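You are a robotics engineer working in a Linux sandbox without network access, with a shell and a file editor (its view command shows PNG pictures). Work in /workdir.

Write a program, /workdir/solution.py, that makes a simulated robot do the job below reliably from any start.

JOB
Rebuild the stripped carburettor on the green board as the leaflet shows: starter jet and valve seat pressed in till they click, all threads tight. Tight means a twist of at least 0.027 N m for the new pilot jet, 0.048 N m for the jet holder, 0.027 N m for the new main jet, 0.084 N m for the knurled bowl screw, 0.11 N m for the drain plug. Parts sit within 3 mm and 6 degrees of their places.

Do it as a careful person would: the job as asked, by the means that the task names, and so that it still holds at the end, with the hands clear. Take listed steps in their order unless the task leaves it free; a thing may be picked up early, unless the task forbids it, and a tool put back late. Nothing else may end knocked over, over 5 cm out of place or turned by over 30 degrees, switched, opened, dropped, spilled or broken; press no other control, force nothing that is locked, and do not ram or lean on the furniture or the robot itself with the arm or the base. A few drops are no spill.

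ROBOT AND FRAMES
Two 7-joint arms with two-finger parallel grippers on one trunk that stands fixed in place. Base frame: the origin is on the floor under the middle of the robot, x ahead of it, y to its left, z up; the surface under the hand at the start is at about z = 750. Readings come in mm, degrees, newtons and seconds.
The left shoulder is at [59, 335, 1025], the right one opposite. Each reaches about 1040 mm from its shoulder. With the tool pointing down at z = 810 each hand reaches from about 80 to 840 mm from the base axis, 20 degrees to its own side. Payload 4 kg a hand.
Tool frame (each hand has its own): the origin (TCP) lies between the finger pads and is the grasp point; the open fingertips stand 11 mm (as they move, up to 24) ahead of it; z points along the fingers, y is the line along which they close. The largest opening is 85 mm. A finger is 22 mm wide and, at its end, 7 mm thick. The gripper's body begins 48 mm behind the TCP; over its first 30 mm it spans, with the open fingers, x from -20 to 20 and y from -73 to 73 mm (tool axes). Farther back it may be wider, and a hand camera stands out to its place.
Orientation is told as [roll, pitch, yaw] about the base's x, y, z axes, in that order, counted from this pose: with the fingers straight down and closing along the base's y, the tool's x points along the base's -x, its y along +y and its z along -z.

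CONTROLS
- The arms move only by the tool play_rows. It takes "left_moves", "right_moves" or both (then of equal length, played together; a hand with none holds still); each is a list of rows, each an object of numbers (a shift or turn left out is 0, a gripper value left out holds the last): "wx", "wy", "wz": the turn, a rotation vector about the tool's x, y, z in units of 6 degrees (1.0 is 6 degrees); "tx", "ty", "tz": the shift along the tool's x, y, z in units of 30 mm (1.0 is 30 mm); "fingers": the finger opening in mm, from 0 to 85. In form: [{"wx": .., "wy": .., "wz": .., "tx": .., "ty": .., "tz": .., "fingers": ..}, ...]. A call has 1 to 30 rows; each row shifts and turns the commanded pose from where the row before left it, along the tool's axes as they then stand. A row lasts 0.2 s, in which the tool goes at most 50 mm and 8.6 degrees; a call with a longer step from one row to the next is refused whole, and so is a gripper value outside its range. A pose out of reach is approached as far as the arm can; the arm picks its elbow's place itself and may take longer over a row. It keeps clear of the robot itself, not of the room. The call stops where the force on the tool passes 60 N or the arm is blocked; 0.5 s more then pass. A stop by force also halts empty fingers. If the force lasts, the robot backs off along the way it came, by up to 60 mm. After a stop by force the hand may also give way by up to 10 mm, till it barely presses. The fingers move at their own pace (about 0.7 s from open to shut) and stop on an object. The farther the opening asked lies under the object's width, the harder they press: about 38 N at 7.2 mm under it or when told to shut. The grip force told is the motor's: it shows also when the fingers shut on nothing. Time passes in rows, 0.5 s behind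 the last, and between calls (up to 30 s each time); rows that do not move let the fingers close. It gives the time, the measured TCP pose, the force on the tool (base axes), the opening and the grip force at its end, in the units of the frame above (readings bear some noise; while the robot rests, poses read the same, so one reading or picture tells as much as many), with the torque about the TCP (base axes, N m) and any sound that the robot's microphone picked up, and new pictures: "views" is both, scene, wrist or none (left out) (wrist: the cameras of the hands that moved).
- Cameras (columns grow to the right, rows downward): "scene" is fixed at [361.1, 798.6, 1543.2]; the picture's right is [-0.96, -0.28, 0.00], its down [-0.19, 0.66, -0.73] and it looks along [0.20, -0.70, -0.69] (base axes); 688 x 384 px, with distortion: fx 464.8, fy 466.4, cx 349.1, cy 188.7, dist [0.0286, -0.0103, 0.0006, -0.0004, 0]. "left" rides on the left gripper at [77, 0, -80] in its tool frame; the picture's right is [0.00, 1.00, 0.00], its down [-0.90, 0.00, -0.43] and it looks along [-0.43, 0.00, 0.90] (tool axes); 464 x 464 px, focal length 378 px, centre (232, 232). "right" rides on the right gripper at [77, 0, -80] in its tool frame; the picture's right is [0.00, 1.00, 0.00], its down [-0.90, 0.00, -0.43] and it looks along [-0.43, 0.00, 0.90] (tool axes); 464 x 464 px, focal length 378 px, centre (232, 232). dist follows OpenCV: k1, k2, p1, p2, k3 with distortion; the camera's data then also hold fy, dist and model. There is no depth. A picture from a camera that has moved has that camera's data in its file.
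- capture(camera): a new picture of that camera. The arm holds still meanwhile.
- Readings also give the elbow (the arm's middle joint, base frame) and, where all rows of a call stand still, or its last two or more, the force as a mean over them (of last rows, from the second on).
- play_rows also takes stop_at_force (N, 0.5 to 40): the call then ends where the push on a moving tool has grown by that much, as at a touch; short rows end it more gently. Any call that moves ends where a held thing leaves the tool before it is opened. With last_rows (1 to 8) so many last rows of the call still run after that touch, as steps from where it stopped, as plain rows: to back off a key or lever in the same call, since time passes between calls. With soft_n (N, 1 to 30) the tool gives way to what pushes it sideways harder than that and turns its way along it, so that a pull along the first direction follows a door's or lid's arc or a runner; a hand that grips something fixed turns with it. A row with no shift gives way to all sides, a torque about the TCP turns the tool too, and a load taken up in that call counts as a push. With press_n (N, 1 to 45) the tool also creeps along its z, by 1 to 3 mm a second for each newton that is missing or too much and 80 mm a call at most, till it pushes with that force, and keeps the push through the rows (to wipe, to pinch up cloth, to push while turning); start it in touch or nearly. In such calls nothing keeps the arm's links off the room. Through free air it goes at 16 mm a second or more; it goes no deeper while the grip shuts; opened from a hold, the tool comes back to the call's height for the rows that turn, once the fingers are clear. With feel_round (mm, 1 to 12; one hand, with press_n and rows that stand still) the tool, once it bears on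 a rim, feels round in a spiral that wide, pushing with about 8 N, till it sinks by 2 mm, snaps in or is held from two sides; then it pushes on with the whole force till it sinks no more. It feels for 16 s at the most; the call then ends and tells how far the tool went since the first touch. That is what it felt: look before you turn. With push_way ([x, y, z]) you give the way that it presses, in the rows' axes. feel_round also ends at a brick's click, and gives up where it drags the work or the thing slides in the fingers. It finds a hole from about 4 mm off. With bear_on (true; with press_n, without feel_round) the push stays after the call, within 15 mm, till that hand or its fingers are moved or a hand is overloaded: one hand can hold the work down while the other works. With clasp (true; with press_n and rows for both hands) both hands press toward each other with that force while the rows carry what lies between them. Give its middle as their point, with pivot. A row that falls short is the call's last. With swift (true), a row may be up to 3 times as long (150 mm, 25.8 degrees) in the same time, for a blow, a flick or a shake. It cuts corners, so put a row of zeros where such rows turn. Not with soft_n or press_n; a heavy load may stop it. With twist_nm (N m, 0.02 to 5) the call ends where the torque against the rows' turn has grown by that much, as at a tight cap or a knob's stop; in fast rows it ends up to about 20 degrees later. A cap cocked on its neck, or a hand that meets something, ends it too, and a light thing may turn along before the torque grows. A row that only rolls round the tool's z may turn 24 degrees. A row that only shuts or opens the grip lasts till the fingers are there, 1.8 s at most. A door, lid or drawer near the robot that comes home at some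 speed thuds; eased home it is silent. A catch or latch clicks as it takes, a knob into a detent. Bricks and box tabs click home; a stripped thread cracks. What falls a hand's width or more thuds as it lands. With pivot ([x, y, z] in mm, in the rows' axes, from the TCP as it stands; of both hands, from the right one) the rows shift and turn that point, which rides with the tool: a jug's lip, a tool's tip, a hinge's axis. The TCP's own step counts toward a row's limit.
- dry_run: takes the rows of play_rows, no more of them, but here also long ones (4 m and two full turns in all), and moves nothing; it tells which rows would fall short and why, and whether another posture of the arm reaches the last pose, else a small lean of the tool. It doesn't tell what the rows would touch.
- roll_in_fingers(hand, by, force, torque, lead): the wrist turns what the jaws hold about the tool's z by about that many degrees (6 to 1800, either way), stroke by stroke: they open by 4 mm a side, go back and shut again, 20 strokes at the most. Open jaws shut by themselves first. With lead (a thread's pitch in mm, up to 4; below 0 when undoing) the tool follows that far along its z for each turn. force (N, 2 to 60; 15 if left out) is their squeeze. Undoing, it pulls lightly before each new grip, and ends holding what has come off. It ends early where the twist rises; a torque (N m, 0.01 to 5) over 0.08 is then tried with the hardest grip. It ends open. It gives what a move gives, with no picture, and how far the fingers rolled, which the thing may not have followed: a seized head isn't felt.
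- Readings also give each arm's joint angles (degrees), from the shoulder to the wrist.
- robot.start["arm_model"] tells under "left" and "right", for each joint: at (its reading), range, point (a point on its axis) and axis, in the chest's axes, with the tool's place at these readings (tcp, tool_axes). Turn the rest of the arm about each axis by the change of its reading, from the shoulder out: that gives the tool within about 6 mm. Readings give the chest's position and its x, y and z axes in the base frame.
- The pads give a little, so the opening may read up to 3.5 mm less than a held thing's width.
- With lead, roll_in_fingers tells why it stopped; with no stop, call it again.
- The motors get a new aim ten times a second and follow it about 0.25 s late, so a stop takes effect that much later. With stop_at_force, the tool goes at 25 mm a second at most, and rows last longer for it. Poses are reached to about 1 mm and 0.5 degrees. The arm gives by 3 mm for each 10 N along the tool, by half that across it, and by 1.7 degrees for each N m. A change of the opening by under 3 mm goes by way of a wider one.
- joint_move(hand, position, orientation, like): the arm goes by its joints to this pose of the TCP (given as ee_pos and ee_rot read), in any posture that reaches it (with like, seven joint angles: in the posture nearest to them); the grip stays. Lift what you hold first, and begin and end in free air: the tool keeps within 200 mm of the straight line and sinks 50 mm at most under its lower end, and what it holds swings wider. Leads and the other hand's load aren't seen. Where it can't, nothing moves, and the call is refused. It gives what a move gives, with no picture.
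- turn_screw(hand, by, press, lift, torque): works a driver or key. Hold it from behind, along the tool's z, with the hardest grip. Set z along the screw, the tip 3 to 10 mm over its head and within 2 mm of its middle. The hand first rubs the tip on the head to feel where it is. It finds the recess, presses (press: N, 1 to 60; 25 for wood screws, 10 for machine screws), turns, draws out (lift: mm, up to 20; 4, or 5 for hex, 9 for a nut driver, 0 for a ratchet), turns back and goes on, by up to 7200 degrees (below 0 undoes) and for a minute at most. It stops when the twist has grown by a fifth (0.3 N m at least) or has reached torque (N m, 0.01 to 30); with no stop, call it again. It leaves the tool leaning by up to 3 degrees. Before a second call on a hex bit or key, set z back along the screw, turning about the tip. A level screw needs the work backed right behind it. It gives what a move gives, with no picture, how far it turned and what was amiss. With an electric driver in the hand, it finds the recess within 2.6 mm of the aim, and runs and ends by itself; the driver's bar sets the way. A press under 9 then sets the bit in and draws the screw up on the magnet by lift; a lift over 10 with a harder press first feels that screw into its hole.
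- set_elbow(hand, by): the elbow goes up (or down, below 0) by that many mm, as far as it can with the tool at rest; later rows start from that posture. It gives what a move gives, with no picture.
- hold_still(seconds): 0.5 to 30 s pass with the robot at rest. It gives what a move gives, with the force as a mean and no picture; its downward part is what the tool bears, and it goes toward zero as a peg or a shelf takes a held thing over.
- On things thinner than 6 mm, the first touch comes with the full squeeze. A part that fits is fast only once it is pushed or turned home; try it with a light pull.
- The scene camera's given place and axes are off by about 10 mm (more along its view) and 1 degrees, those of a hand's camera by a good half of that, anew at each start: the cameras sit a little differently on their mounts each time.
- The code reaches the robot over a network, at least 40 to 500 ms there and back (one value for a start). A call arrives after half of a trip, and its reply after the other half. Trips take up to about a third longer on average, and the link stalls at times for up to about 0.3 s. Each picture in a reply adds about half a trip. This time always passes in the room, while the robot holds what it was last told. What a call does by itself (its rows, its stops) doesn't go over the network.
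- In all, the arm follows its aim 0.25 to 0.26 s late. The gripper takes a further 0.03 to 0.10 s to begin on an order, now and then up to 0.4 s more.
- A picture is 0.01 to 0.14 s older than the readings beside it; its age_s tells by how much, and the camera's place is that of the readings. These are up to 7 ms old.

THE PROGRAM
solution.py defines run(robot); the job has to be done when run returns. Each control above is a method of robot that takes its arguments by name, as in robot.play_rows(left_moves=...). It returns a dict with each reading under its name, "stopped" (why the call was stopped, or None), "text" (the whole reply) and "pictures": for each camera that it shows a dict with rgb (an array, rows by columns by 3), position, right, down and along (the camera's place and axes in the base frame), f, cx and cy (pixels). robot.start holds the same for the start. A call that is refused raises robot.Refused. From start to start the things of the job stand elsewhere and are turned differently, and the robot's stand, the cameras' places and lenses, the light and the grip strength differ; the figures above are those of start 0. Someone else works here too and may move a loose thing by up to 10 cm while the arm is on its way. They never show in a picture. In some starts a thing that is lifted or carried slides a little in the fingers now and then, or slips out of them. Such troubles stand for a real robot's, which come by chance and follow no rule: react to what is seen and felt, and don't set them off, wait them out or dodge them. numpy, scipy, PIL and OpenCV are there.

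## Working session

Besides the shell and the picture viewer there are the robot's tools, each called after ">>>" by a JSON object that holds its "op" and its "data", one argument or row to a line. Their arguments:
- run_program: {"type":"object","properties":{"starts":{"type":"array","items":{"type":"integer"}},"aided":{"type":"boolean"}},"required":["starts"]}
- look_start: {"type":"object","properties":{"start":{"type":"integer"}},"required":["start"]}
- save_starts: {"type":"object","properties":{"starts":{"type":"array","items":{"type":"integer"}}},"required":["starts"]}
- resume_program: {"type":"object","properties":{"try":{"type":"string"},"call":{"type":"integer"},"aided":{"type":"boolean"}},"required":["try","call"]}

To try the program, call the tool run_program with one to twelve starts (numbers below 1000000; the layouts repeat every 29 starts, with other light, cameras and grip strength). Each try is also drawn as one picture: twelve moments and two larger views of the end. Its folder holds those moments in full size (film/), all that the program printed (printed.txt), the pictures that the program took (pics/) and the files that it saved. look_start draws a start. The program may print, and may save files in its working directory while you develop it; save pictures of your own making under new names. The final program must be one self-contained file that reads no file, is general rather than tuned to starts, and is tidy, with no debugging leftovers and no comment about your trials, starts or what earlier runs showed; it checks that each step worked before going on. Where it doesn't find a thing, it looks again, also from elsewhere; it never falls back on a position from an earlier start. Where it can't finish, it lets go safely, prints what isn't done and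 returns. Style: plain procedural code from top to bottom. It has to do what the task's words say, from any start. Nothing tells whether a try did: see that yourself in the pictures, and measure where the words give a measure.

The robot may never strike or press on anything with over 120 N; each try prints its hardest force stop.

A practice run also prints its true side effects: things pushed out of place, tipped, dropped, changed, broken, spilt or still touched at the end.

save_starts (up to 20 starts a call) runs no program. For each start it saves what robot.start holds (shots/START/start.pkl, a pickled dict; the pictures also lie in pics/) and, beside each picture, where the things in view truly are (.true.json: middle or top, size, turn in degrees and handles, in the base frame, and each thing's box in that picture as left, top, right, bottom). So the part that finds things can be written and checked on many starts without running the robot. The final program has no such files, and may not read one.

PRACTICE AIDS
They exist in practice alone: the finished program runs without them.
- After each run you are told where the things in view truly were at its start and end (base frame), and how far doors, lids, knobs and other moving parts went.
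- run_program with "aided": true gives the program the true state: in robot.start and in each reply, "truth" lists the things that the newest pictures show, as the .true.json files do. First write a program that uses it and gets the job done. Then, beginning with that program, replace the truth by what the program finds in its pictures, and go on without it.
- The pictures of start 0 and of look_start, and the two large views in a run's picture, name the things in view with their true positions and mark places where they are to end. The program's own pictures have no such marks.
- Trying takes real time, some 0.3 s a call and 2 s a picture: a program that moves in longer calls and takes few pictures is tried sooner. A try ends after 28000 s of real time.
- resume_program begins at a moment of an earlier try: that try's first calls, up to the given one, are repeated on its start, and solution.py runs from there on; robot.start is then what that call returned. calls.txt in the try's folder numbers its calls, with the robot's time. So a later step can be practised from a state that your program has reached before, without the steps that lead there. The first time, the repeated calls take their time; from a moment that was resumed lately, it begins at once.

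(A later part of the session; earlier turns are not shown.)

```bash
cd /workdir && cat src/50_search.py src/60_travel.py
```

```text
# ---------------------------------------------------------------- finding the board and the things on it

def green(rgb):
    red, strength, blue = np.moveaxis(rgb + 0.015, -1, 0)
    return (strength > 1.15 * red) & (strength > 0.98 * blue)


def board_from_colour(views):
    """The place where a rectangle of the board's size covers the most green."""
    points = []
    for view in views:
        pixels = np.argwhere(ndimage.binary_opening(green(view["rgb"]), iterations=2))[::3, ::-1]
        points.append(on_level(view, pixels, BOARD_Z))
    points, best = np.vstack(points), (0, None)
    for yaw in np.arange(-20, 20.1, 1.0):
        local = points @ turn(yaw * Z)
        covered, xs, ys = np.histogram2d(local[:, 0], local[:, 1], [np.arange(100, 1100, 4), np.arange(-800, 800, 4)])
        share = cv2.blur((covered > 0).astype(np.float32), (149, 61)) + cv2.blur((covered > 0).astype(np.float32), (153, 65))
        i, j = np.unravel_index(share.argmax(), share.shape)
        if share[i, j] > best[0]:
            best = share[i, j], frame(turn(yaw * Z) @ [xs[i] + 2, ys[j] + 2, BOARD_Z], turn(yaw * Z))
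    return best[1]


def fit_board(views, board):
    """The board's pose and, along with it, finer values for how both cameras sit on their mounts."""
    def sights(values):
        pose, mounts = nudged(board, np.r_[values[:2], 0, 0, 0, values[2]]), dict(zip(HANDS, values[3:].reshape(2, 6)))
        return ([(view, camera(view, mounts[view["hand"]]), BOARD, pose) for view in views]
                + [s for hand, pair in state["calibration"].items() for view in pair for s in finger_sights(view, mounts[hand], view["gap"])])

    guess = np.r_[0, 0, 0, state["mount"]["left"], state["mount"]["right"]]
    values, match = fit_edges(sights, guess, [5, 5, 2] + ([0.3] * 3 + [0.15] * 3) * 2, (9, 5, 3, 2, 1.5))
    state["mount"] = dict(zip(HANDS, values[3:].reshape(2, 6)))
    return nudged(board, np.r_[values[:2], 0, 0, 0, values[2]]), match


def outline_mask(view, solids, grow=0):
    """The pixels that the solids cover."""
    mask, eye = np.zeros(view["rgb"].shape[:2], np.uint8), camera(view)
    for solid in solids:
        if ((solid["corners"] - eye[:3, 3]) @ eye[:3, 2]).min() > 5:
            corners = np.round(8 * project(view, solid["corners"], eye)).astype(np.int32)
            cv2.fillConvexPoly(mask, cv2.convexHull(corners), 1, shift=3)
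    return cv2.dilate(mask, np.ones((2 * grow + 1,) * 2, np.uint8)) > 0


def on_board(points, margin=0.0):
    local = apply(inverse(state["board"]), points)
    return (abs(local[..., :2]) <= np.array([125, 300]) - margin).all(-1)


def grounded(points):
    """The points, put down on the board or on the bench beside it."""
    points = np.array(points, float)
    points[..., 2] = np.where(on_board(points), BOARD_Z, BENCH_Z)
    return points


def ground_grid(step):
    xs, ys = np.meshgrid(np.arange(-172, 150, step), np.arange(-430, 450, step), indexing="ij")
    return grounded(apply(state["board"], np.stack([xs, ys, 0 * xs], -1)))


def gathered(views, images, points, solids=()):
    """What each view's image shows at the points; NaN where it is hidden or outside."""
    layers = []
    for view, image in zip(views, images):
        image = np.where(outline_mask(view, view["gripper"], 6) | outline_mask(view, solids, 2), np.nan, image)
        pixels = project(view, points).astype(np.float32)
        layers.append(cv2.remap(image.astype(np.float32), pixels, None, cv2.INTER_LINEAR, borderValue=np.nan))
    return np.array(layers)


def standing_out(view):
    """How much each pixel differs from its surroundings."""
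    around = cv2.medianBlur(np.uint8(255 * view["smooth"]), 31) / 255
    difference = view["smooth"] - around
    hue = difference - difference.mean(2, keepdims=True)
    return abs(difference.mean(2)) + 3 * np.linalg.norm(hue, axis=2)


def peaks(views, heights, size, solids):
    """Places where the views agree that something of about this size stands out at one of the heights, best first."""
    grid = ground_grid(1.5)
    for view in views:
        if "standing out" not in view:
            view["standing out"] = np.sqrt(np.minimum(standing_out(view), 0.25))
    maps = []
    for height in heights:
        layers = gathered(views, [view["standing out"] for view in views], grid + height * Z, solids)
        count = np.isfinite(layers).sum(0)
        agreed = ((np.nansum(layers, 0) + 0.05) / (count + 0.5)) ** 2
        agreed = cv2.GaussianBlur(agreed.astype(np.float32), (0, 0), size / 1.5 / 5)
        sides = [np.roll(agreed, np.round(size / 1.5 * np.array([np.cos(a), np.sin(a)])).astype(int), (0, 1))
                 for a in np.arange(12) * np.pi / 6]
        maps.append(agreed - np.max([np.minimum(a, b) for a, b in zip(sides, sides[6:])], 0))
    score, level = np.max(maps, 0), np.argmax(maps, 0)
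    tops = np.argwhere((score == ndimage.maximum_filter(score, int(size))) & (score > 0.01))
    return [(grid[i, j] + heights[level[i, j]] * Z, score[i, j]) for i, j in sorted(tops, key=lambda top: -score[tuple(top)])]


@cache
def corners_of(name):
    return np.vstack([solid["corners"] for solid in SHAPES[name]["solids"]])


@cache
def middle_of(name):
    return (corners_of(name).min(0) + corners_of(name).max(0)) / 2


@cache
def size_of(name):
    return float(np.linalg.norm(corners_of(name) - middle_of(name), axis=1).max())


def centre(name, pose):
    return apply(pose, middle_of(name))


def resting(name, rotation, spot, floor):
    """The part's pose when it rests on this floor with its middle over the spot."""
    position = spot - rotation @ middle_of(name)
    return frame([*position[:2], floor - (corners_of(name) @ rotation[2]).min()], rotation)


def ways_to_rest(name, spot, toppled):
    """Poses that the part may have near this spot, each with how far it may be off."""
    local = apply(inverse(state["board"]), spot)[:2]
    beyond = abs(local) - [125, 300]
    side, slack = beyond.argmax(), size_of(name)
    edge_way = state["board"][:3, 1 - side]
    floors = [BOARD_Z] * int(beyond[side] < slack / 2 + 3) + [BENCH_Z] * int(beyond[side] > -slack / 2)
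    spins = [turn(spin * Z) for spin in np.arange(0, SYMMETRY.get(name, 1), 15 if slack > 20 else 20)]
    if not toppled:
        return [(resting(name, spin, spot, floor), [2, 2, 0.2, 0.01, 0.01, 10 if name in SYMMETRY else 0.01])
                for floor in floors for spin in spins]
    rotations = [(turn(tilt * edge_way) @ spin, BENCH_Z) for tilt in (-22, -11, 11, 22) for spin in spins
                 if abs(beyond[side]) < slack + 8]
    if name not in LARGE:
        rotations += [(spin @ turn(180 * X), floor) for spin in spins for floor in floors
                      if name not in ("float needle", "jet baffle")]
        rotations += [(turn(spin * Z) @ turn(90 * X), floor) for spin in range(0, 360, 20) for floor in floors]
    return [(resting(name, rotation, spot, floor), [2, 2, 1.5, 6, 6, 10]) for rotation, floor in rotations]


def showing(views, spot, others, most=4):
    """The views that show this spot best."""
    clear = [view for view in views if in_picture(view, project(view, spot), 12)
             and not hidden(spot[None], camera(view)[:3, 3], view["gripper"] + others, 2).any()]
    return sorted(clear, key=lambda view: np.linalg.norm(project(view, spot) - view["centre"]))[:most]


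def colour_at(views, points):
    return np.mean([sample(view["rgb"], project(view, points)[None])[0] for view in views], (0, 1))


def brassy(views, spot):
    red, _, blue = colour_at(views, spot + np.array(list(product((-1.5, 0, 1.5), repeat=3)))) + 0.02
    return (red - blue) / (red + blue) > 0.1


def colour_merit(views, name, pose):
    """The jets and the seat are of brass; the needle is grey, with a red tip."""
    if name in BRASS:
        return 0.0 if brassy(views, centre(name, pose)) else -0.2
    if name != "float needle":
        return 0.0
    redness = []
    for view in views:
        toward = unit(apply(inverse(pose), camera(view)[:3, 3]) * [1, 1, 0])
        facing = np.array([turn(angle * Z) @ toward for angle in (-40, 0, 40)])
        tip, stem = (np.sqrt(abs(colour_at([view], apply(pose, radius * facing + z * Z)))) for radius, z in ((1.75, 1.3), (2.45, 9)))
        redness.append((tip[0] - tip[1]) / (tip[0] + tip[1] + 0.1) - (stem[0] - stem[1]) / (stem[0] + stem[1] + 0.1))
    return float(np.clip(np.mean(redness), -0.1, 0.1))


def refine(views, name, pose, spread, others):
    """Fit a part that is within a few mm of this pose. Returns a merit between 0 and 1, and its pose."""
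    reaches = (8, 5, 3, 2, 1.5) if size_of(name) > 20 else (3, 2, 1.5)
    pose, match = fit_pose(views, SHAPES[name], pose, spread, reaches, others)
    agreement = slide_pose(views, SHAPES[name], pose, 0, 1, 0.8, others, 400)[1]
    return (match + agreement) / 2 + colour_merit(views, name, pose), pose


def recognise(views, name, spots, radius, toppled, others):
    """Guesses at the part's pose near these spots, at most one for each."""
    step, blur = (3.0, 2.5) if size_of(name) > 20 else (1.0, 0.8)
    tries = []
    for spot in spots:
        near = showing(views, spot, others)
        slid = [(*slide_pose(near, SHAPES[name], pose, radius, step, blur, (), 80), spread)
                for pose, spread in ways_to_rest(name, spot, toppled) if near]
        tries += [(near, sorted(slid, key=lambda t: -t[1]))] if slid else []
    guesses = []
    for near, slid in sorted(tries, key=lambda t: -t[1][0][1])[:60 if name == "float needle" else 6]:
        best = slid[:1 if len(spots) > 30 else 4]
        merit, pose = max((refine(near, name, pose, spread, others) for pose, _, spread in best), key=lambda fit: fit[0])
        merit -= 0.0 if not toppled else 0.03 if pose[2, 2] > 0.8 else 0.04 if name in BRASS else 0.1
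        if (merit > 0.26 and len(showing(views, centre(name, pose), others)) >= min(2, len(views))
                and all(np.linalg.norm(centre(name, pose) - spot) > 5 for spot in state["empty"])):
            guesses.append({"name": name, "pose": pose, "merit": merit})
    return guesses


def same_place(guess, other):
    way = centre(guess["name"], guess["pose"]) - centre(other["name"], other["pose"])
    return np.linalg.norm(way[:2]) < max(size_of(guess["name"]), size_of(other["name"])) / 2 + 2


def likeliest(guesses):
    """One guess for each part, the best ones first, and no two in one place."""
    chosen = {}
    for guess in sorted(guesses, key=lambda guess: -guess["merit"]):
        if guess["name"] not in chosen and not any(same_place(guess, other) for other in chosen.values()):
            chosen[guess["name"]] = guess
    return chosen


def search(views, names, others):
    """Add guesses at where these parts are: standing, and toppled if that fits poorly."""
    spots = {}
    for toppled, name in product((False, True), names):
        chosen = likeliest(state["guesses"])
        if name not in chosen or chosen[name]["merit"] < 0.52:
            heights, size, radius, count = SIGHTING[name]
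            if size not in spots:
                spots[size] = [spot for spot, _ in peaks(views, heights, size, others)]
            sure = [solid for guess in chosen.values() if guess["merit"] > 0.52
                    for solid in solids_at(SHAPES[guess["name"]], guess["pose"])]
            free = [spot for spot in spots[size][:count] if not near_line(sure, spot, spot, -2)
                    and (near := showing(views, spot, others)) and (name not in BRASS or brassy(near, spot))]
            state["guesses"] += recognise(views, name, free, radius + 2 * toppled, toppled, others)


def body_from_survey(views, shape):
    """The body's stand lies in a large patch of the board that no view shows green."""
    grid = ground_grid(2.0)
    seen_green = np.nansum(gathered(views, [green(view["rgb"]) for view in views], grid + 8 * Z), 0) > 0.5
    covered = ndimage.binary_closing(~seen_green & on_board(grid, 3), iterations=2)
    patches, count = ndimage.label(ndimage.binary_opening(covered, np.hypot(*np.ogrid[-12:13, -12:13]) <= 12))
    tries = []
    for patch in range(1, count + 1):
        place = grid[patches == patch].mean(0)
        near = showing(views, place + DECK * Z, [], 5)
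        tries += [(*slide_pose(near, shape, frame(place, turn(yaw * Z)), 44, 3, 3.0), near) for yaw in range(0, 360, 6)]
    fits = [fit_pose(near, shape, pose, [4, 4, 0.1, 0.01, 0.01, 4], (9, 6, 4, 2, 1.5))
            for pose, _, near in sorted(tries, key=lambda t: -t[1])[:4]]
    return max(fits, key=lambda fit: fit[1], default=(None, 0.0))


# ---------------------------------------------------------------- what stands where, and ways around it

def assembly():
    """The body with those of the fitted parts that can be seen."""
    names = list(state["fitted"])
    names = names[names.index("float bowl"):] if "float bowl" in names else names
    return joined(BODY, *[placed(SHAPES[name], state["fitted"][name]) for name in names])


def fixtures():
    return solids_at(RACKS, state["board"]) + (solids_at(assembly(), state["body"]) if state["body"] is not None else [])


def loose_solids(apart_from=None):
    return [solid for name, guess in likeliest(state["guesses"]).items() if name != apart_from
            for solid in solids_at(SHAPES[name], guess["pose"])]


def obstacles(apart_from=None):
    return solids_at(SLAB, state["board"]) + solids_at(SURROUNDINGS, state["board"]) + fixtures() + loose_solids(apart_from)


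def raised(hand, pose):
    """The pose, lifted till the hand and its load are above everything on the board."""
    corners = [block_solid(*block)["corners"] for block in gripper_blocks(0)]
    if state["held"]:
        corners.append(apply(state["held"]["grip"], corners_of(state["held"]["name"])))
    return leaned(hand, shifted(pose, max(SAFE_Z - apply(pose, np.vstack(corners))[:, 2].min(), 0) * Z))


def travel(hand, goal, fingers=None):
    """Go to the goal: straight if the hand is empty and the way is clear, else up, across and down."""
    if state["busy"] not in (None, hand):
        park(state["busy"])
    state["busy"] = hand
    gaps, solids = (opening(hand), fingers or opening(hand)), obstacles()
    if not state["held"] and all(clearance(pose, gap, solids) > 8 for pose in way_through(hand, [goal], 25) for gap in gaps):
        move(hand, goal, fingers=fingers)
    else:
        move(hand, raised(hand, tool(hand)))
        move(hand, raised(hand, goal), goal, fingers=fingers)


def park(hand):
    """Take the hand aside, and the arm back to its plain posture if it has strayed from that."""
    place = np.array([400.0, 540.0 * SIDE[hand], 1010.0])
    yaw = heading(place - state["shoulder"][hand]) + 90 * SIDE[hand]
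    move(hand, raised(hand, tool(hand)))
    joints = np.array(state["now"][hand + "_joint angles"])
    if joints[1] > 0 and joints[5] > 0 and abs(joints[[0, 2, 4]]).max() < 100:
        move(hand, frame(place, pointing_down(yaw)))
    else:
        move(hand, leaned(hand, shifted(tool(hand), 60 * Z)))
        call("joint_move", hand=hand, position=place.tolist(), orientation=[0.0, 0.0, wrap(yaw)],
             like=[-30.0, 20.0, 0.0, 90.0, 0.0, 70.0, 90.0])
    state["busy"] = None


# ---------------------------------------------------------------- looking

def calibrate(hand, view):
    """Find how the camera sits on the hand, from this view and one with the fingers nearly shut."""
    set_fingers(hand, 20)
    pair = [view, look(hand)]
    mount, match = mount_from_fingers(pair)
    if match > 0.7:
        state["mount"][hand], state["calibration"][hand] = mount, pair


def survey(distance=300, around=None):
    """Pictures of the board and the bench beside it, or of the part of them around a point."""
    views, inset = [], 0.6 * (300 - distance)
    for hand in sorted(HANDS, key=lambda hand: hand != state["busy"]):
        ys = SIDE[hand] * np.arange(0.185 * distance, 420, 0.385 * distance)
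        for x, y, far in [(-inset, y, False) for y in ys[::-1]] + [(inset - 30, y, True) for y in ys]:
            point = apply(state["board"], [x, y, 0])
            if around is not None and abs(point[1] - around[1]) > 140:
                continue
            yaw = 180 if far else SIDE[hand] * max(0, SIDE[hand] * heading(point - state["shoulder"][hand]) + 22)
            solids, poses = obstacles(), [aimed(hand, point, yaw, d) for d in range(distance, 301, 20)]
            travel(hand, next((pose for pose in poses if clearance(pose, 85, solids) > 12), poses[-1]), 85)
            views.append(look(hand))
            if hand not in state["calibration"] and abs(y) < 200:
                calibrate(hand, views[-1])
    return views


def look_closely(points, hiding, distance=165):
    """Two pictures of the points, from two sides, past the solids that could hide them."""
    point, solids, hand = points.mean(0), obstacles(), state["busy"]
    if hand is None or stretch(hand, frame(point + 70 * Z, TOOL_DOWN)) > ARM_REACH + (30 if point[2] > 830 else -30):
        hand = nearest_hand(point)
    azimuth, present = heading(point - state["shoulder"][hand]), present_wrist_turn(hand)
    hiding = [solid for solid in hiding if (np.c_[points, -np.ones(len(points))] @ solid["planes"].T).max(1).min() > 0.5]
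    for farther, lean in product((0, 35, 85, 135), (0, 20)):
        poses = {u: aimed(hand, point, azimuth + u, distance + farther, lean) for u in range(30, 331, 20)}
        good = [u for u, pose in poses.items() if reachable(hand, pose) and clearance(pose, 85, solids) > 10
                and not hidden(points, apply(pose, CAMERA_PLACE), hiding, 0).any()]
        pairs = [(0.3 * abs(a - present) + abs(abs(a - b) - 80), a, b) for a, b in product(good, good) if abs(a - b) >= 40]
        if pairs:
            views = []
            for u in min(pairs)[1:]:
                travel(hand, poses[u], 85)
                views.append(look(hand))
            return views
    raise Trouble("there is no free sight of the place")


def find_body():
    for distance in (300, 260):
        views = survey(distance)
        state["board"], _ = fit_board(views, board_from_colour(views))
        pose, match = body_from_survey(views, assembly())
        if match > 0.28:
            state["body"] = pose
            return views
    raise Trouble("the carburettor's body was not found")


def refit_body(views, others=()):
    """Refine the body's pose; it is taken to have been pushed only if that fits clearly better."""
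    stayed, pushed = (fit_pose(views, assembly(), state["body"], [slack, slack, 0.1, 0.02, 0.02, slack], reaches, others)
                      for slack, reaches in ((0.5, (2.5, 1.5, 1.5)), (3, (8, 5, 3, 2, 1.5))))
    pose, match = pushed if pushed[1] > stayed[1] + 0.05 else stayed
    if match < 0.33:
        raise Trouble("the body is not where it was")
    state["body"] = pose


def unfitted():
    return [name for name in PLACES if name not in state["fitted"]]


def forget(name, pose):
    """Drop all guesses at the place where this part is thought to be."""
    state["guesses"] = [guess for guess in state["guesses"] if not same_place(guess, {"name": name, "pose": pose})]


def inspect(guess):
    """Replace the guesses at this place by what a close look shows there."""
    name, pose = guess["name"], guess["pose"]
    spot, large = centre(name, pose), size_of(name) > 20
    forget(name, pose)
    hiding = fixtures() + loose_solids()
    state["guesses"].append(guess)
    points = spot + np.array([[0, 0, 10], [0, 0, 25]] if large else [[0, 0, 0], [0, 0, 4]])
    try:
        views = look_closely(points, hiding, 200 if large else 165)
    finally:
        forget(name, pose)
    others, found = fixtures(), []
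    if guess.get("known"):
        pose = slide_pose(views, SHAPES[name], pose, 8, 1, 1.5, others)[0]
        merit, pose = refine(views, name, pose, guess["known"], others)
        found.append({"name": name, "pose": pose, "merit": merit + 0.3 * (merit > 0.3), "known": guess["known"]})
    kinds = [name] if large or name in RACKED else [kind for kind in unfitted() if kind not in RACKED and kind not in LARGE]
    for toppled in (False, True):
        if not any(guess["merit"] > 0.55 for guess in found):
            found += [guess for kind in kinds for guess in recognise(views, kind, [spot], 9 if large else 6, toppled, others)]
    state["guesses"] += [dict(guess, close=True) for guess in found
                         if guess["merit"] > (0.28 if guess["name"] == "float needle" else 0.34)]


def find(name):
    """The part's pose from a close look. If it is not where it was thought to be, search again, wider and closer."""
    last = likeliest(state["guesses"]).get(name)
    around = centre(name, last["pose"]) if last and last["merit"] > 0.45 else None
    for guess in state["guesses"]:
        guess["close"] = False
    for distance, place in ((None, None), (260, around), (300, None), (200, None)):
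        if distance:
            search(survey(distance, place), [name], fixtures())
        for _ in range(6):
            guess = likeliest(state["guesses"]).get(name)
            if guess is None:
                break
            if guess.get("close"):
                return guess["pose"]
            inspect(guess)
    raise Trouble("it was not found")
```

```bash
cd /workdir && cat src/dev_log.py src/dev_x2.py; cat tools/ed.py; cat lg; cat /tmp/q.py; ls tools runs
```

```text
# ---- development harness
import os, time, pickle, builtins, traceback
np.set_printoptions(suppress=True, precision=1, linewidth=200)
START=int(os.getcwd().split('start')[-1]) if '_start' in os.getcwd() else 0
PICS=[]; TRUTH={}; T0=time.time()
TN={'stripped carburettor body':'body','washed float bowl':'float bowl','new pilot jet':'pilot jet','float valve seat':'valve seat','new main jet':'main jet','bowl gasket':'gasket','float bowl':'clutter'}
def log(*a):
    with open('log.txt','a') as f: f.write('%6.1f '%state['now']['t']+' '.join(str(x) for x in a)+'\n')
def print(*a):
    builtins.print('%.0f'%state['now']['t'],*a); log('PRINT',*a)
def wrapd(name,after=None,before=None):
    f=globals()[name]
    def g(*a,**k):
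        if before: before(*a,**k)
        r=f(*a,**k)
        if after: after(r,*a,**k)
        return r
    globals()[name]=g
def tcentre(name):
    t=TRUTH.get(name); return None if t is None else (np.array(t['centre']),t['tilt'],t['yaw'])
_call=call
def call(name,**a):
    t0=time.time(); s0=state['now']['t']; r=_call(name,**a)
    with open('times.txt','a') as f: f.write('%s %.2f %.2f\n'%(name,time.time()-t0,state['now']['t']-s0))
    if r.get('heard'): log('   HEARD',r['heard'])
    st=r.get('stopped')
    if st and 'as much as was asked' not in st and 'twist_nm' not in a: log('   STOP',st[:200])
    t=r.get('truth')
    for x in (t['things'] if isinstance(t,dict) else t or []): TRUTH[TN.get(x['name'],x['name'])]=x
    if name=='capture':
        p=r['pictures'][a['camera']]; q={k:p[k] for k in('position','right','down','along','f','cx','cy')}; h=a['camera']
        PICS.append(dict(q,png=cv2.imencode('.png',p['rgb'])[1],tool=tool(h),hand=h,w=opening(h),t=state['now']['t'],truth=t,body=state['body'],board=state.get('board'),mount=dict(state['mount']),held=dict(state['held']) if state['held'] else None,fitted=dict(state['fitted']),guesses=list(state['guesses'])))
    if name=='play_rows':
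        h='left' if 'left_moves' in a else 'right'
        with open('joints.txt','a') as f: f.write('%s %.1f %s %s %s %s %s %s\n'%(h,r['t'],r[h+'_ee_pos'],r[h+'_ee_rot'],r[h+'_joint angles'],r[h+'_gripper_width'],r[h+'_contact_force'],r[h+'_torque']))
    return r
def F(h): return np.array(state['now'][h+'_contact_force'])
def rel(p): return (inverse(state['body'])@p)[:3,3]-DECK*Z
wrapd('calibrate',lambda r,h,v: log('calibrate',h,state['mount'][h]))
wrapd('survey',lambda r,*a: log('survey',a,len(r)))
wrapd('body_from_survey',lambda r,*a: log('body',r[0] is not None and (r[0][:3,3],round(yaw_of(r[0]))),'%.2f'%r[1],tcentre('body')))
def gl(G): return '; '.join('%s %.2f %s%s'%(g['name'],g['merit'],centre(g['name'],g['pose']),' T%.0f'%angle_between(g['pose'][:3,2],Z) if g['pose'][2,2]<.999 else '') for g in G)
wrapd('search',lambda r,v,names,o: log('search #%d'%len(PICS),gl(g for n,g in likeliest(state['guesses']).items() if n in names)))
wrapd('inspect',lambda r,g: log('inspect #%d'%len(PICS),g['name'],'->',gl(sorted([q for q in state['guesses'] if same_place(q,g)],key=lambda q:-q['merit'])[:3]),'| true',tcentre(g['name'])))
wrapd('carry_body',lambda r,w: log('carried',state['body'][:3,3]-w[-1][:3,3],'%.1f'%wrap(yaw_of(state['body'])-yaw_of(w[-1]))),lambda w: log('carry body',w[-1][:3,3]-state['body'][:3,3],'%.0f'%wrap(yaw_of(w[-1])-yaw_of(state['body']))))
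wrapd('take',None,lambda w: log('TAKE',w['name'],w['hand'],'cost %.1f lean %.0f u %.0f grip %s'%(w['cost'],angle_between(w['pick'][:3,2],-Z),wrist_turn(w['hand'],w['pick']),w['grip'][:3,3]),'-> relay %s'%w['target'][:3,3] if w['target'][2,3]<820 else ''))
FIT=[None]
wrapd('fit_pose',lambda r,v,s,p,*a,**k: FIT.__setitem__(0,(p,*r)))
def _g(r,v,s):
    p0,p,m=FIT[0]; h=v['hand']; n=state['held']['name']; t=tcentre(n)
    log('  grip #%d d %s tilt %.1f m %.2f w %.1f g %.0f'%(len(PICS),p[:3,3]-p0[:3,3],angle_between(p[:3,2],p0[:3,2]),m,opening(h),state['now'][h+'_grip_force']),t and 'true-est %s T%s'%(v['tool'][:3,:3].T@(t[0]-centre(n,v['tool']@state['held']['grip'])),t[1]))
wrapd('see_grip',_g)
_rb=refit_body
def refit_body(v,o=()):
    try: _rb(v,o)
    finally:
        p0,p,m=FIT[0]; log('  body #%d d %s %.1f m %.2f'%(len(PICS),(inverse(p0)@p)[:3,3],yaw_of(inverse(p0)@p),m))
def _a(r,h,w,d,f=5):
    if state['held']: log('  advance',r,'foot',rel(tool(h)@state['held']['grip']) if tool(h)[2,3]>830 else (tool(h)@state['held']['grip'])[:3,3],'F',F(h))
    elif r: log('  advance touched',F(h))
wrapd('advance',_a)
wrapd('release',None,lambda h: log('  release foot',rel(tool(h)@state['held']['grip']),F(h)))
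ST=[]
def _s(r,h,n,sw,p,tw): ST.append('%.0f%s'%(r[0],'!' if r[1] else '')+('(%.2f)'%state['now'][h+'_torque'][2] if r[1] or abs(state['now'][h+'_torque'][2])>.035 else '')+('[F%.0f]'%np.linalg.norm(F(h)) if np.linalg.norm(F(h))>6 else '')); state['tot']=state.get('tot',0)+r[0]
wrapd('stroke',_s)
def _sh(r,h,n): log('  strokes',' '.join(ST),'total %.0f'%state.pop('tot',0)); ST.clear()
wrapd('screw_home',_sh)
def _f(r,n):
    m=inverse(state['body']@home(n))@r[1]; t=tcentre(n)
    log('  seen #%d'%len(PICS),n,'merit %.2f miss %s tilt %.1f yaw %.0f'%(r[0],m[:3,3],angle_between(m[:3,2],Z),yaw_of(m)),t and 'true miss %s T%s'%(state['body'][:3,:3].T@(t[0]-centre(n,state['body']@home(n))),t[1]))
wrapd('see_fitted',_f)
_run=run
def run(robot):
    c0=time.process_time()
    try: _run(robot)
    except Exception: log(traceback.format_exc()); builtins.print('CRASH')
    log('end real %.0f cpu %.0f pics %d'%(time.time()-T0,time.process_time()-c0,len(PICS)))
    pickle.dump(dict(pics=PICS,start=robot.start),open('data.pkl','wb'))

MODE={290:'snapA',291:'snapB',296:'snapA',302:'snapB'}.get(START,'late')
def cam_tool(h):
    p=_call('capture',camera=h)['pictures'][h]; return make_view(p,h,tool(h),opening(h))['tool']
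def arm_test(h):
    np.set_printoptions(precision=2)
    g=frame([520,-200*(h=='right')+200*(h=='left'),980],pointing_down(40*SIDE[h])); travel(h,g)
    def e(): return (inverse(g)@tool(h))[:3,3]
    out=[e()]
    for i in range(3): play(h,[row()]); out.append(e())
    log('zero rows',np.array(out).tolist().__repr__()[:0],np.array(out).T)
    for ax in range(3):
        out=[]
        for s in [.4]*6+[-.4]*8:
            play(h,[row(s*np.eye(3)[ax])]); out.append(e())
        log('steps',ax,np.array(out).T)
    for mode in ('one','slow','still','guard'):
        out=[]
        for i in range(5):
            move(h,shifted(g,[7*np.cos(i*2),7*np.sin(i*2),15]))
            d=inverse(tool(h))@g
            if mode=='one': move(h,g)
            if mode=='slow': move(h,g,step=3)
            if mode=='still': play(h,[row(d[:3,3],turn_of(d[:3,:3]))]+[row()]*5)
            if mode=='guard': play(h,[row(d[:3,3]/5,turn_of(d[:3,:3])/5)]*5,stop_at_force=8)
            out.append(e())
        log(mode,np.array(out).T)
    np.set_printoptions(precision=1)
def steps(h,way,n,tag,limit=14):
    out=[]; p0=tool(h)[:3,3]
    for i in range(n):
        state['heard']=''; r=_call('play_rows',**{h+'_moves':[row(tool(h)[:3,:3].T@way),row(),row()]})
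        out.append('%.1f:%.0f%s'%((tool(h)[:3,3]-p0)@unit(way),F(h)@unit(way),'['+state['heard']+']' if state['heard'] else ''))
        if abs(F(h)@unit(way))>limit: break
    log('   ',tag,' '.join(out),'F',F(h))
def snap_test(name):
    way=fetch(name); h=way['hand']; insert(way); g=tool(h)
    if MODE=='snapB': play(h,[row()]*8,press_n=14); log('pressed',F(h))
    def regrip():
        set_fingers(h,open_width(name)-1.5); settle(h,g,.7); set_fingers(h,0); log('regrip',F(h))
    regrip(); state['held']=None
    steps(h,.7*Z,12,'pull'); steps(h,-.7*Z,18,'push')
    regrip(); steps(h,.7*Z,4,'pull',4); regrip()
    side=tool(h)[:3,1]
    steps(h,.6*side,5,'side',12); steps(h,-.6*side,9,'side back',12)
    regrip(); steps(h,.7*Z,6,'pull',4)
    regrip(); set_fingers(h,open_width(name)-1.5); rise(h,25)
    log('top press'); press_home(name); log('  after',F(h))
    travel(h,shifted(g,25*Z),open_width(name)-1.5); move(h,shifted(g,6*Z)); regrip(); steps(h,.7*Z,6,'pull',4)
    regrip(); set_fingers(h,open_width(name)-1.5); rise(h,25); see_fitted(name); state['fitted'][name]=home(name)
_fp=fit_part
def fit_part(name):
    if MODE=='late':
        return _fp(name) if list(PLACES).index(name)>=7 else True
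    if name=='starter jet' and START in (290,291): arm_test('left' if START==290 else 'right')
    if name in PRESSED: snap_test(name)
    return True
def sub(f,a,b):
    f='/workdir/src/'+f; s=open(f).read(); assert s.count(a)==1,(f,a,s.count(a)); open(f,'w').write(s.replace(a,b))
def fn(f,name,new):
    """replace a top-level function"""
    import re
    f='/workdir/src/'+f; s=open(f).read(); m=re.search(r'^def %s\(.*?(?=\n\n\n\S|\n*\Z)'%name,s,re.S|re.M); assert m,name
    s=s[:m.start()]+new.strip('\n')+s[m.end():] if new.strip() else s[:m.start()]+s[m.end():].lstrip('\n')
    open(f,'w').write(s)
#!/bin/sh
d=$(ls -d /workdir/runs/*_start$1 | tail -1)
echo "== $d"; cut -c1-${W:-260} $d/log.txt | sed 's/  */ /g; s/\[ /[/g; s/ \]/]/g; s/array//g'
exec(open('/tmp/p.py').read().split("if __name__")[0])
def do(n,g,r):
    g['pose']=r['target']
    if -.9<g['pose'][2,2]<-.3: g['pose']=resting(n,turn(heading(g['pose'][:3,2])*Z)@turn(90*Y),g['pose'][:3,3],762)
    else: g['pose']=resting(n,g['pose'][:3,:3],centre(n,g['pose']),grounded(centre(n,g['pose']))[2])
    return '[%s%.0f %.0f>%.0f]'%(r['hand'][0].upper(),r['cost'],angle_between(r['pick'][:3,2],-Z),angle_between((r['target']@inverse(r['grip']))[:3,2],-Z))
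for l in eval(sys.argv[1]):
    T=setup(l); out=[]; t0=time.time()
    if not workable(state['body']) or crowded(state['body']):
        way,bl=plan_body_move()
        if way is None: out.append('NO-BODY-MOVE')
        else:
            for n in bl:
                g=likeliest(state['guesses'])[n]; r=plan_relay(n,g['pose'],way); out.append('clear '+n+(do(n,g,r) if r else 'FAILED'))
            g=way[-1]
            out.append('move %s %.0f (%.0fs)'%(g[:2,3]-state['body'][:2,3],wrap(yaw_of(g)-yaw_of(state['body'])),time.time()-t0)); state['body']=g
    for n in PLACES:
        g=likeliest(state['guesses']).get(n); s=''
        for k in range(4):
            p=plan_fitting(n,g['pose'])
            if p: break
            r=plan_relay(n,g['pose'])
            if not r: break
            s+=do(n,g,r)
        if s or not p or p['cost']>7: out.append('%s:%s%s'%(n.replace('float ','').replace('jet ','')[:3],s,'%s%.1f'%(p['hand'][0],p['cost']) if p else '-----'))
        state['guesses']=[x for x in state['guesses'] if x['name']!=n]; state['fitted'][n]=home(n)
    print(l,' '.join(out),'%.0fs'%(time.time()-t0),flush=True)
runs:
002_start1
004_start0
005_start0
006_start0
007_start14
007_start21
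007_start24
007_start9
008_start0
009_start0
010_start0
011_start0
012_start0
013_start0
014_start0
015_start0
016_start0
017_start0
018_start0
020_start116
020_start145
020_start174
020_start29
020_start58
020_start87
021_start116
021_start145
021_start174
021_start29
021_start58
022_start30
022_start31
022_start32
022_start33
022_start34
022_start35
022_start36
022_start37
022_start38
022_start39
022_start40
022_start41
023_start42
023_start43
023_start44
023_start45
023_start46
023_start47
023_start48
023_start49
023_start50
024_start203
024_start38
024_start51
024_start52
024_start53
024_start54
024_start55
024_start56
024_start57
025_start232
025_start239
025_start244
025_start251
025_start259
025_start260
026_start232
026_start239
027_start290
027_start291
027_start293
027_start294
027_start296
027_start297
027_start301
027_start302
027_start303
027_start307
027_start312
027_start317

tools:
cal0.py
data.py
dev.py
ed.py
geo.py
lib0.py
show.py
truth.py
vw.py
```

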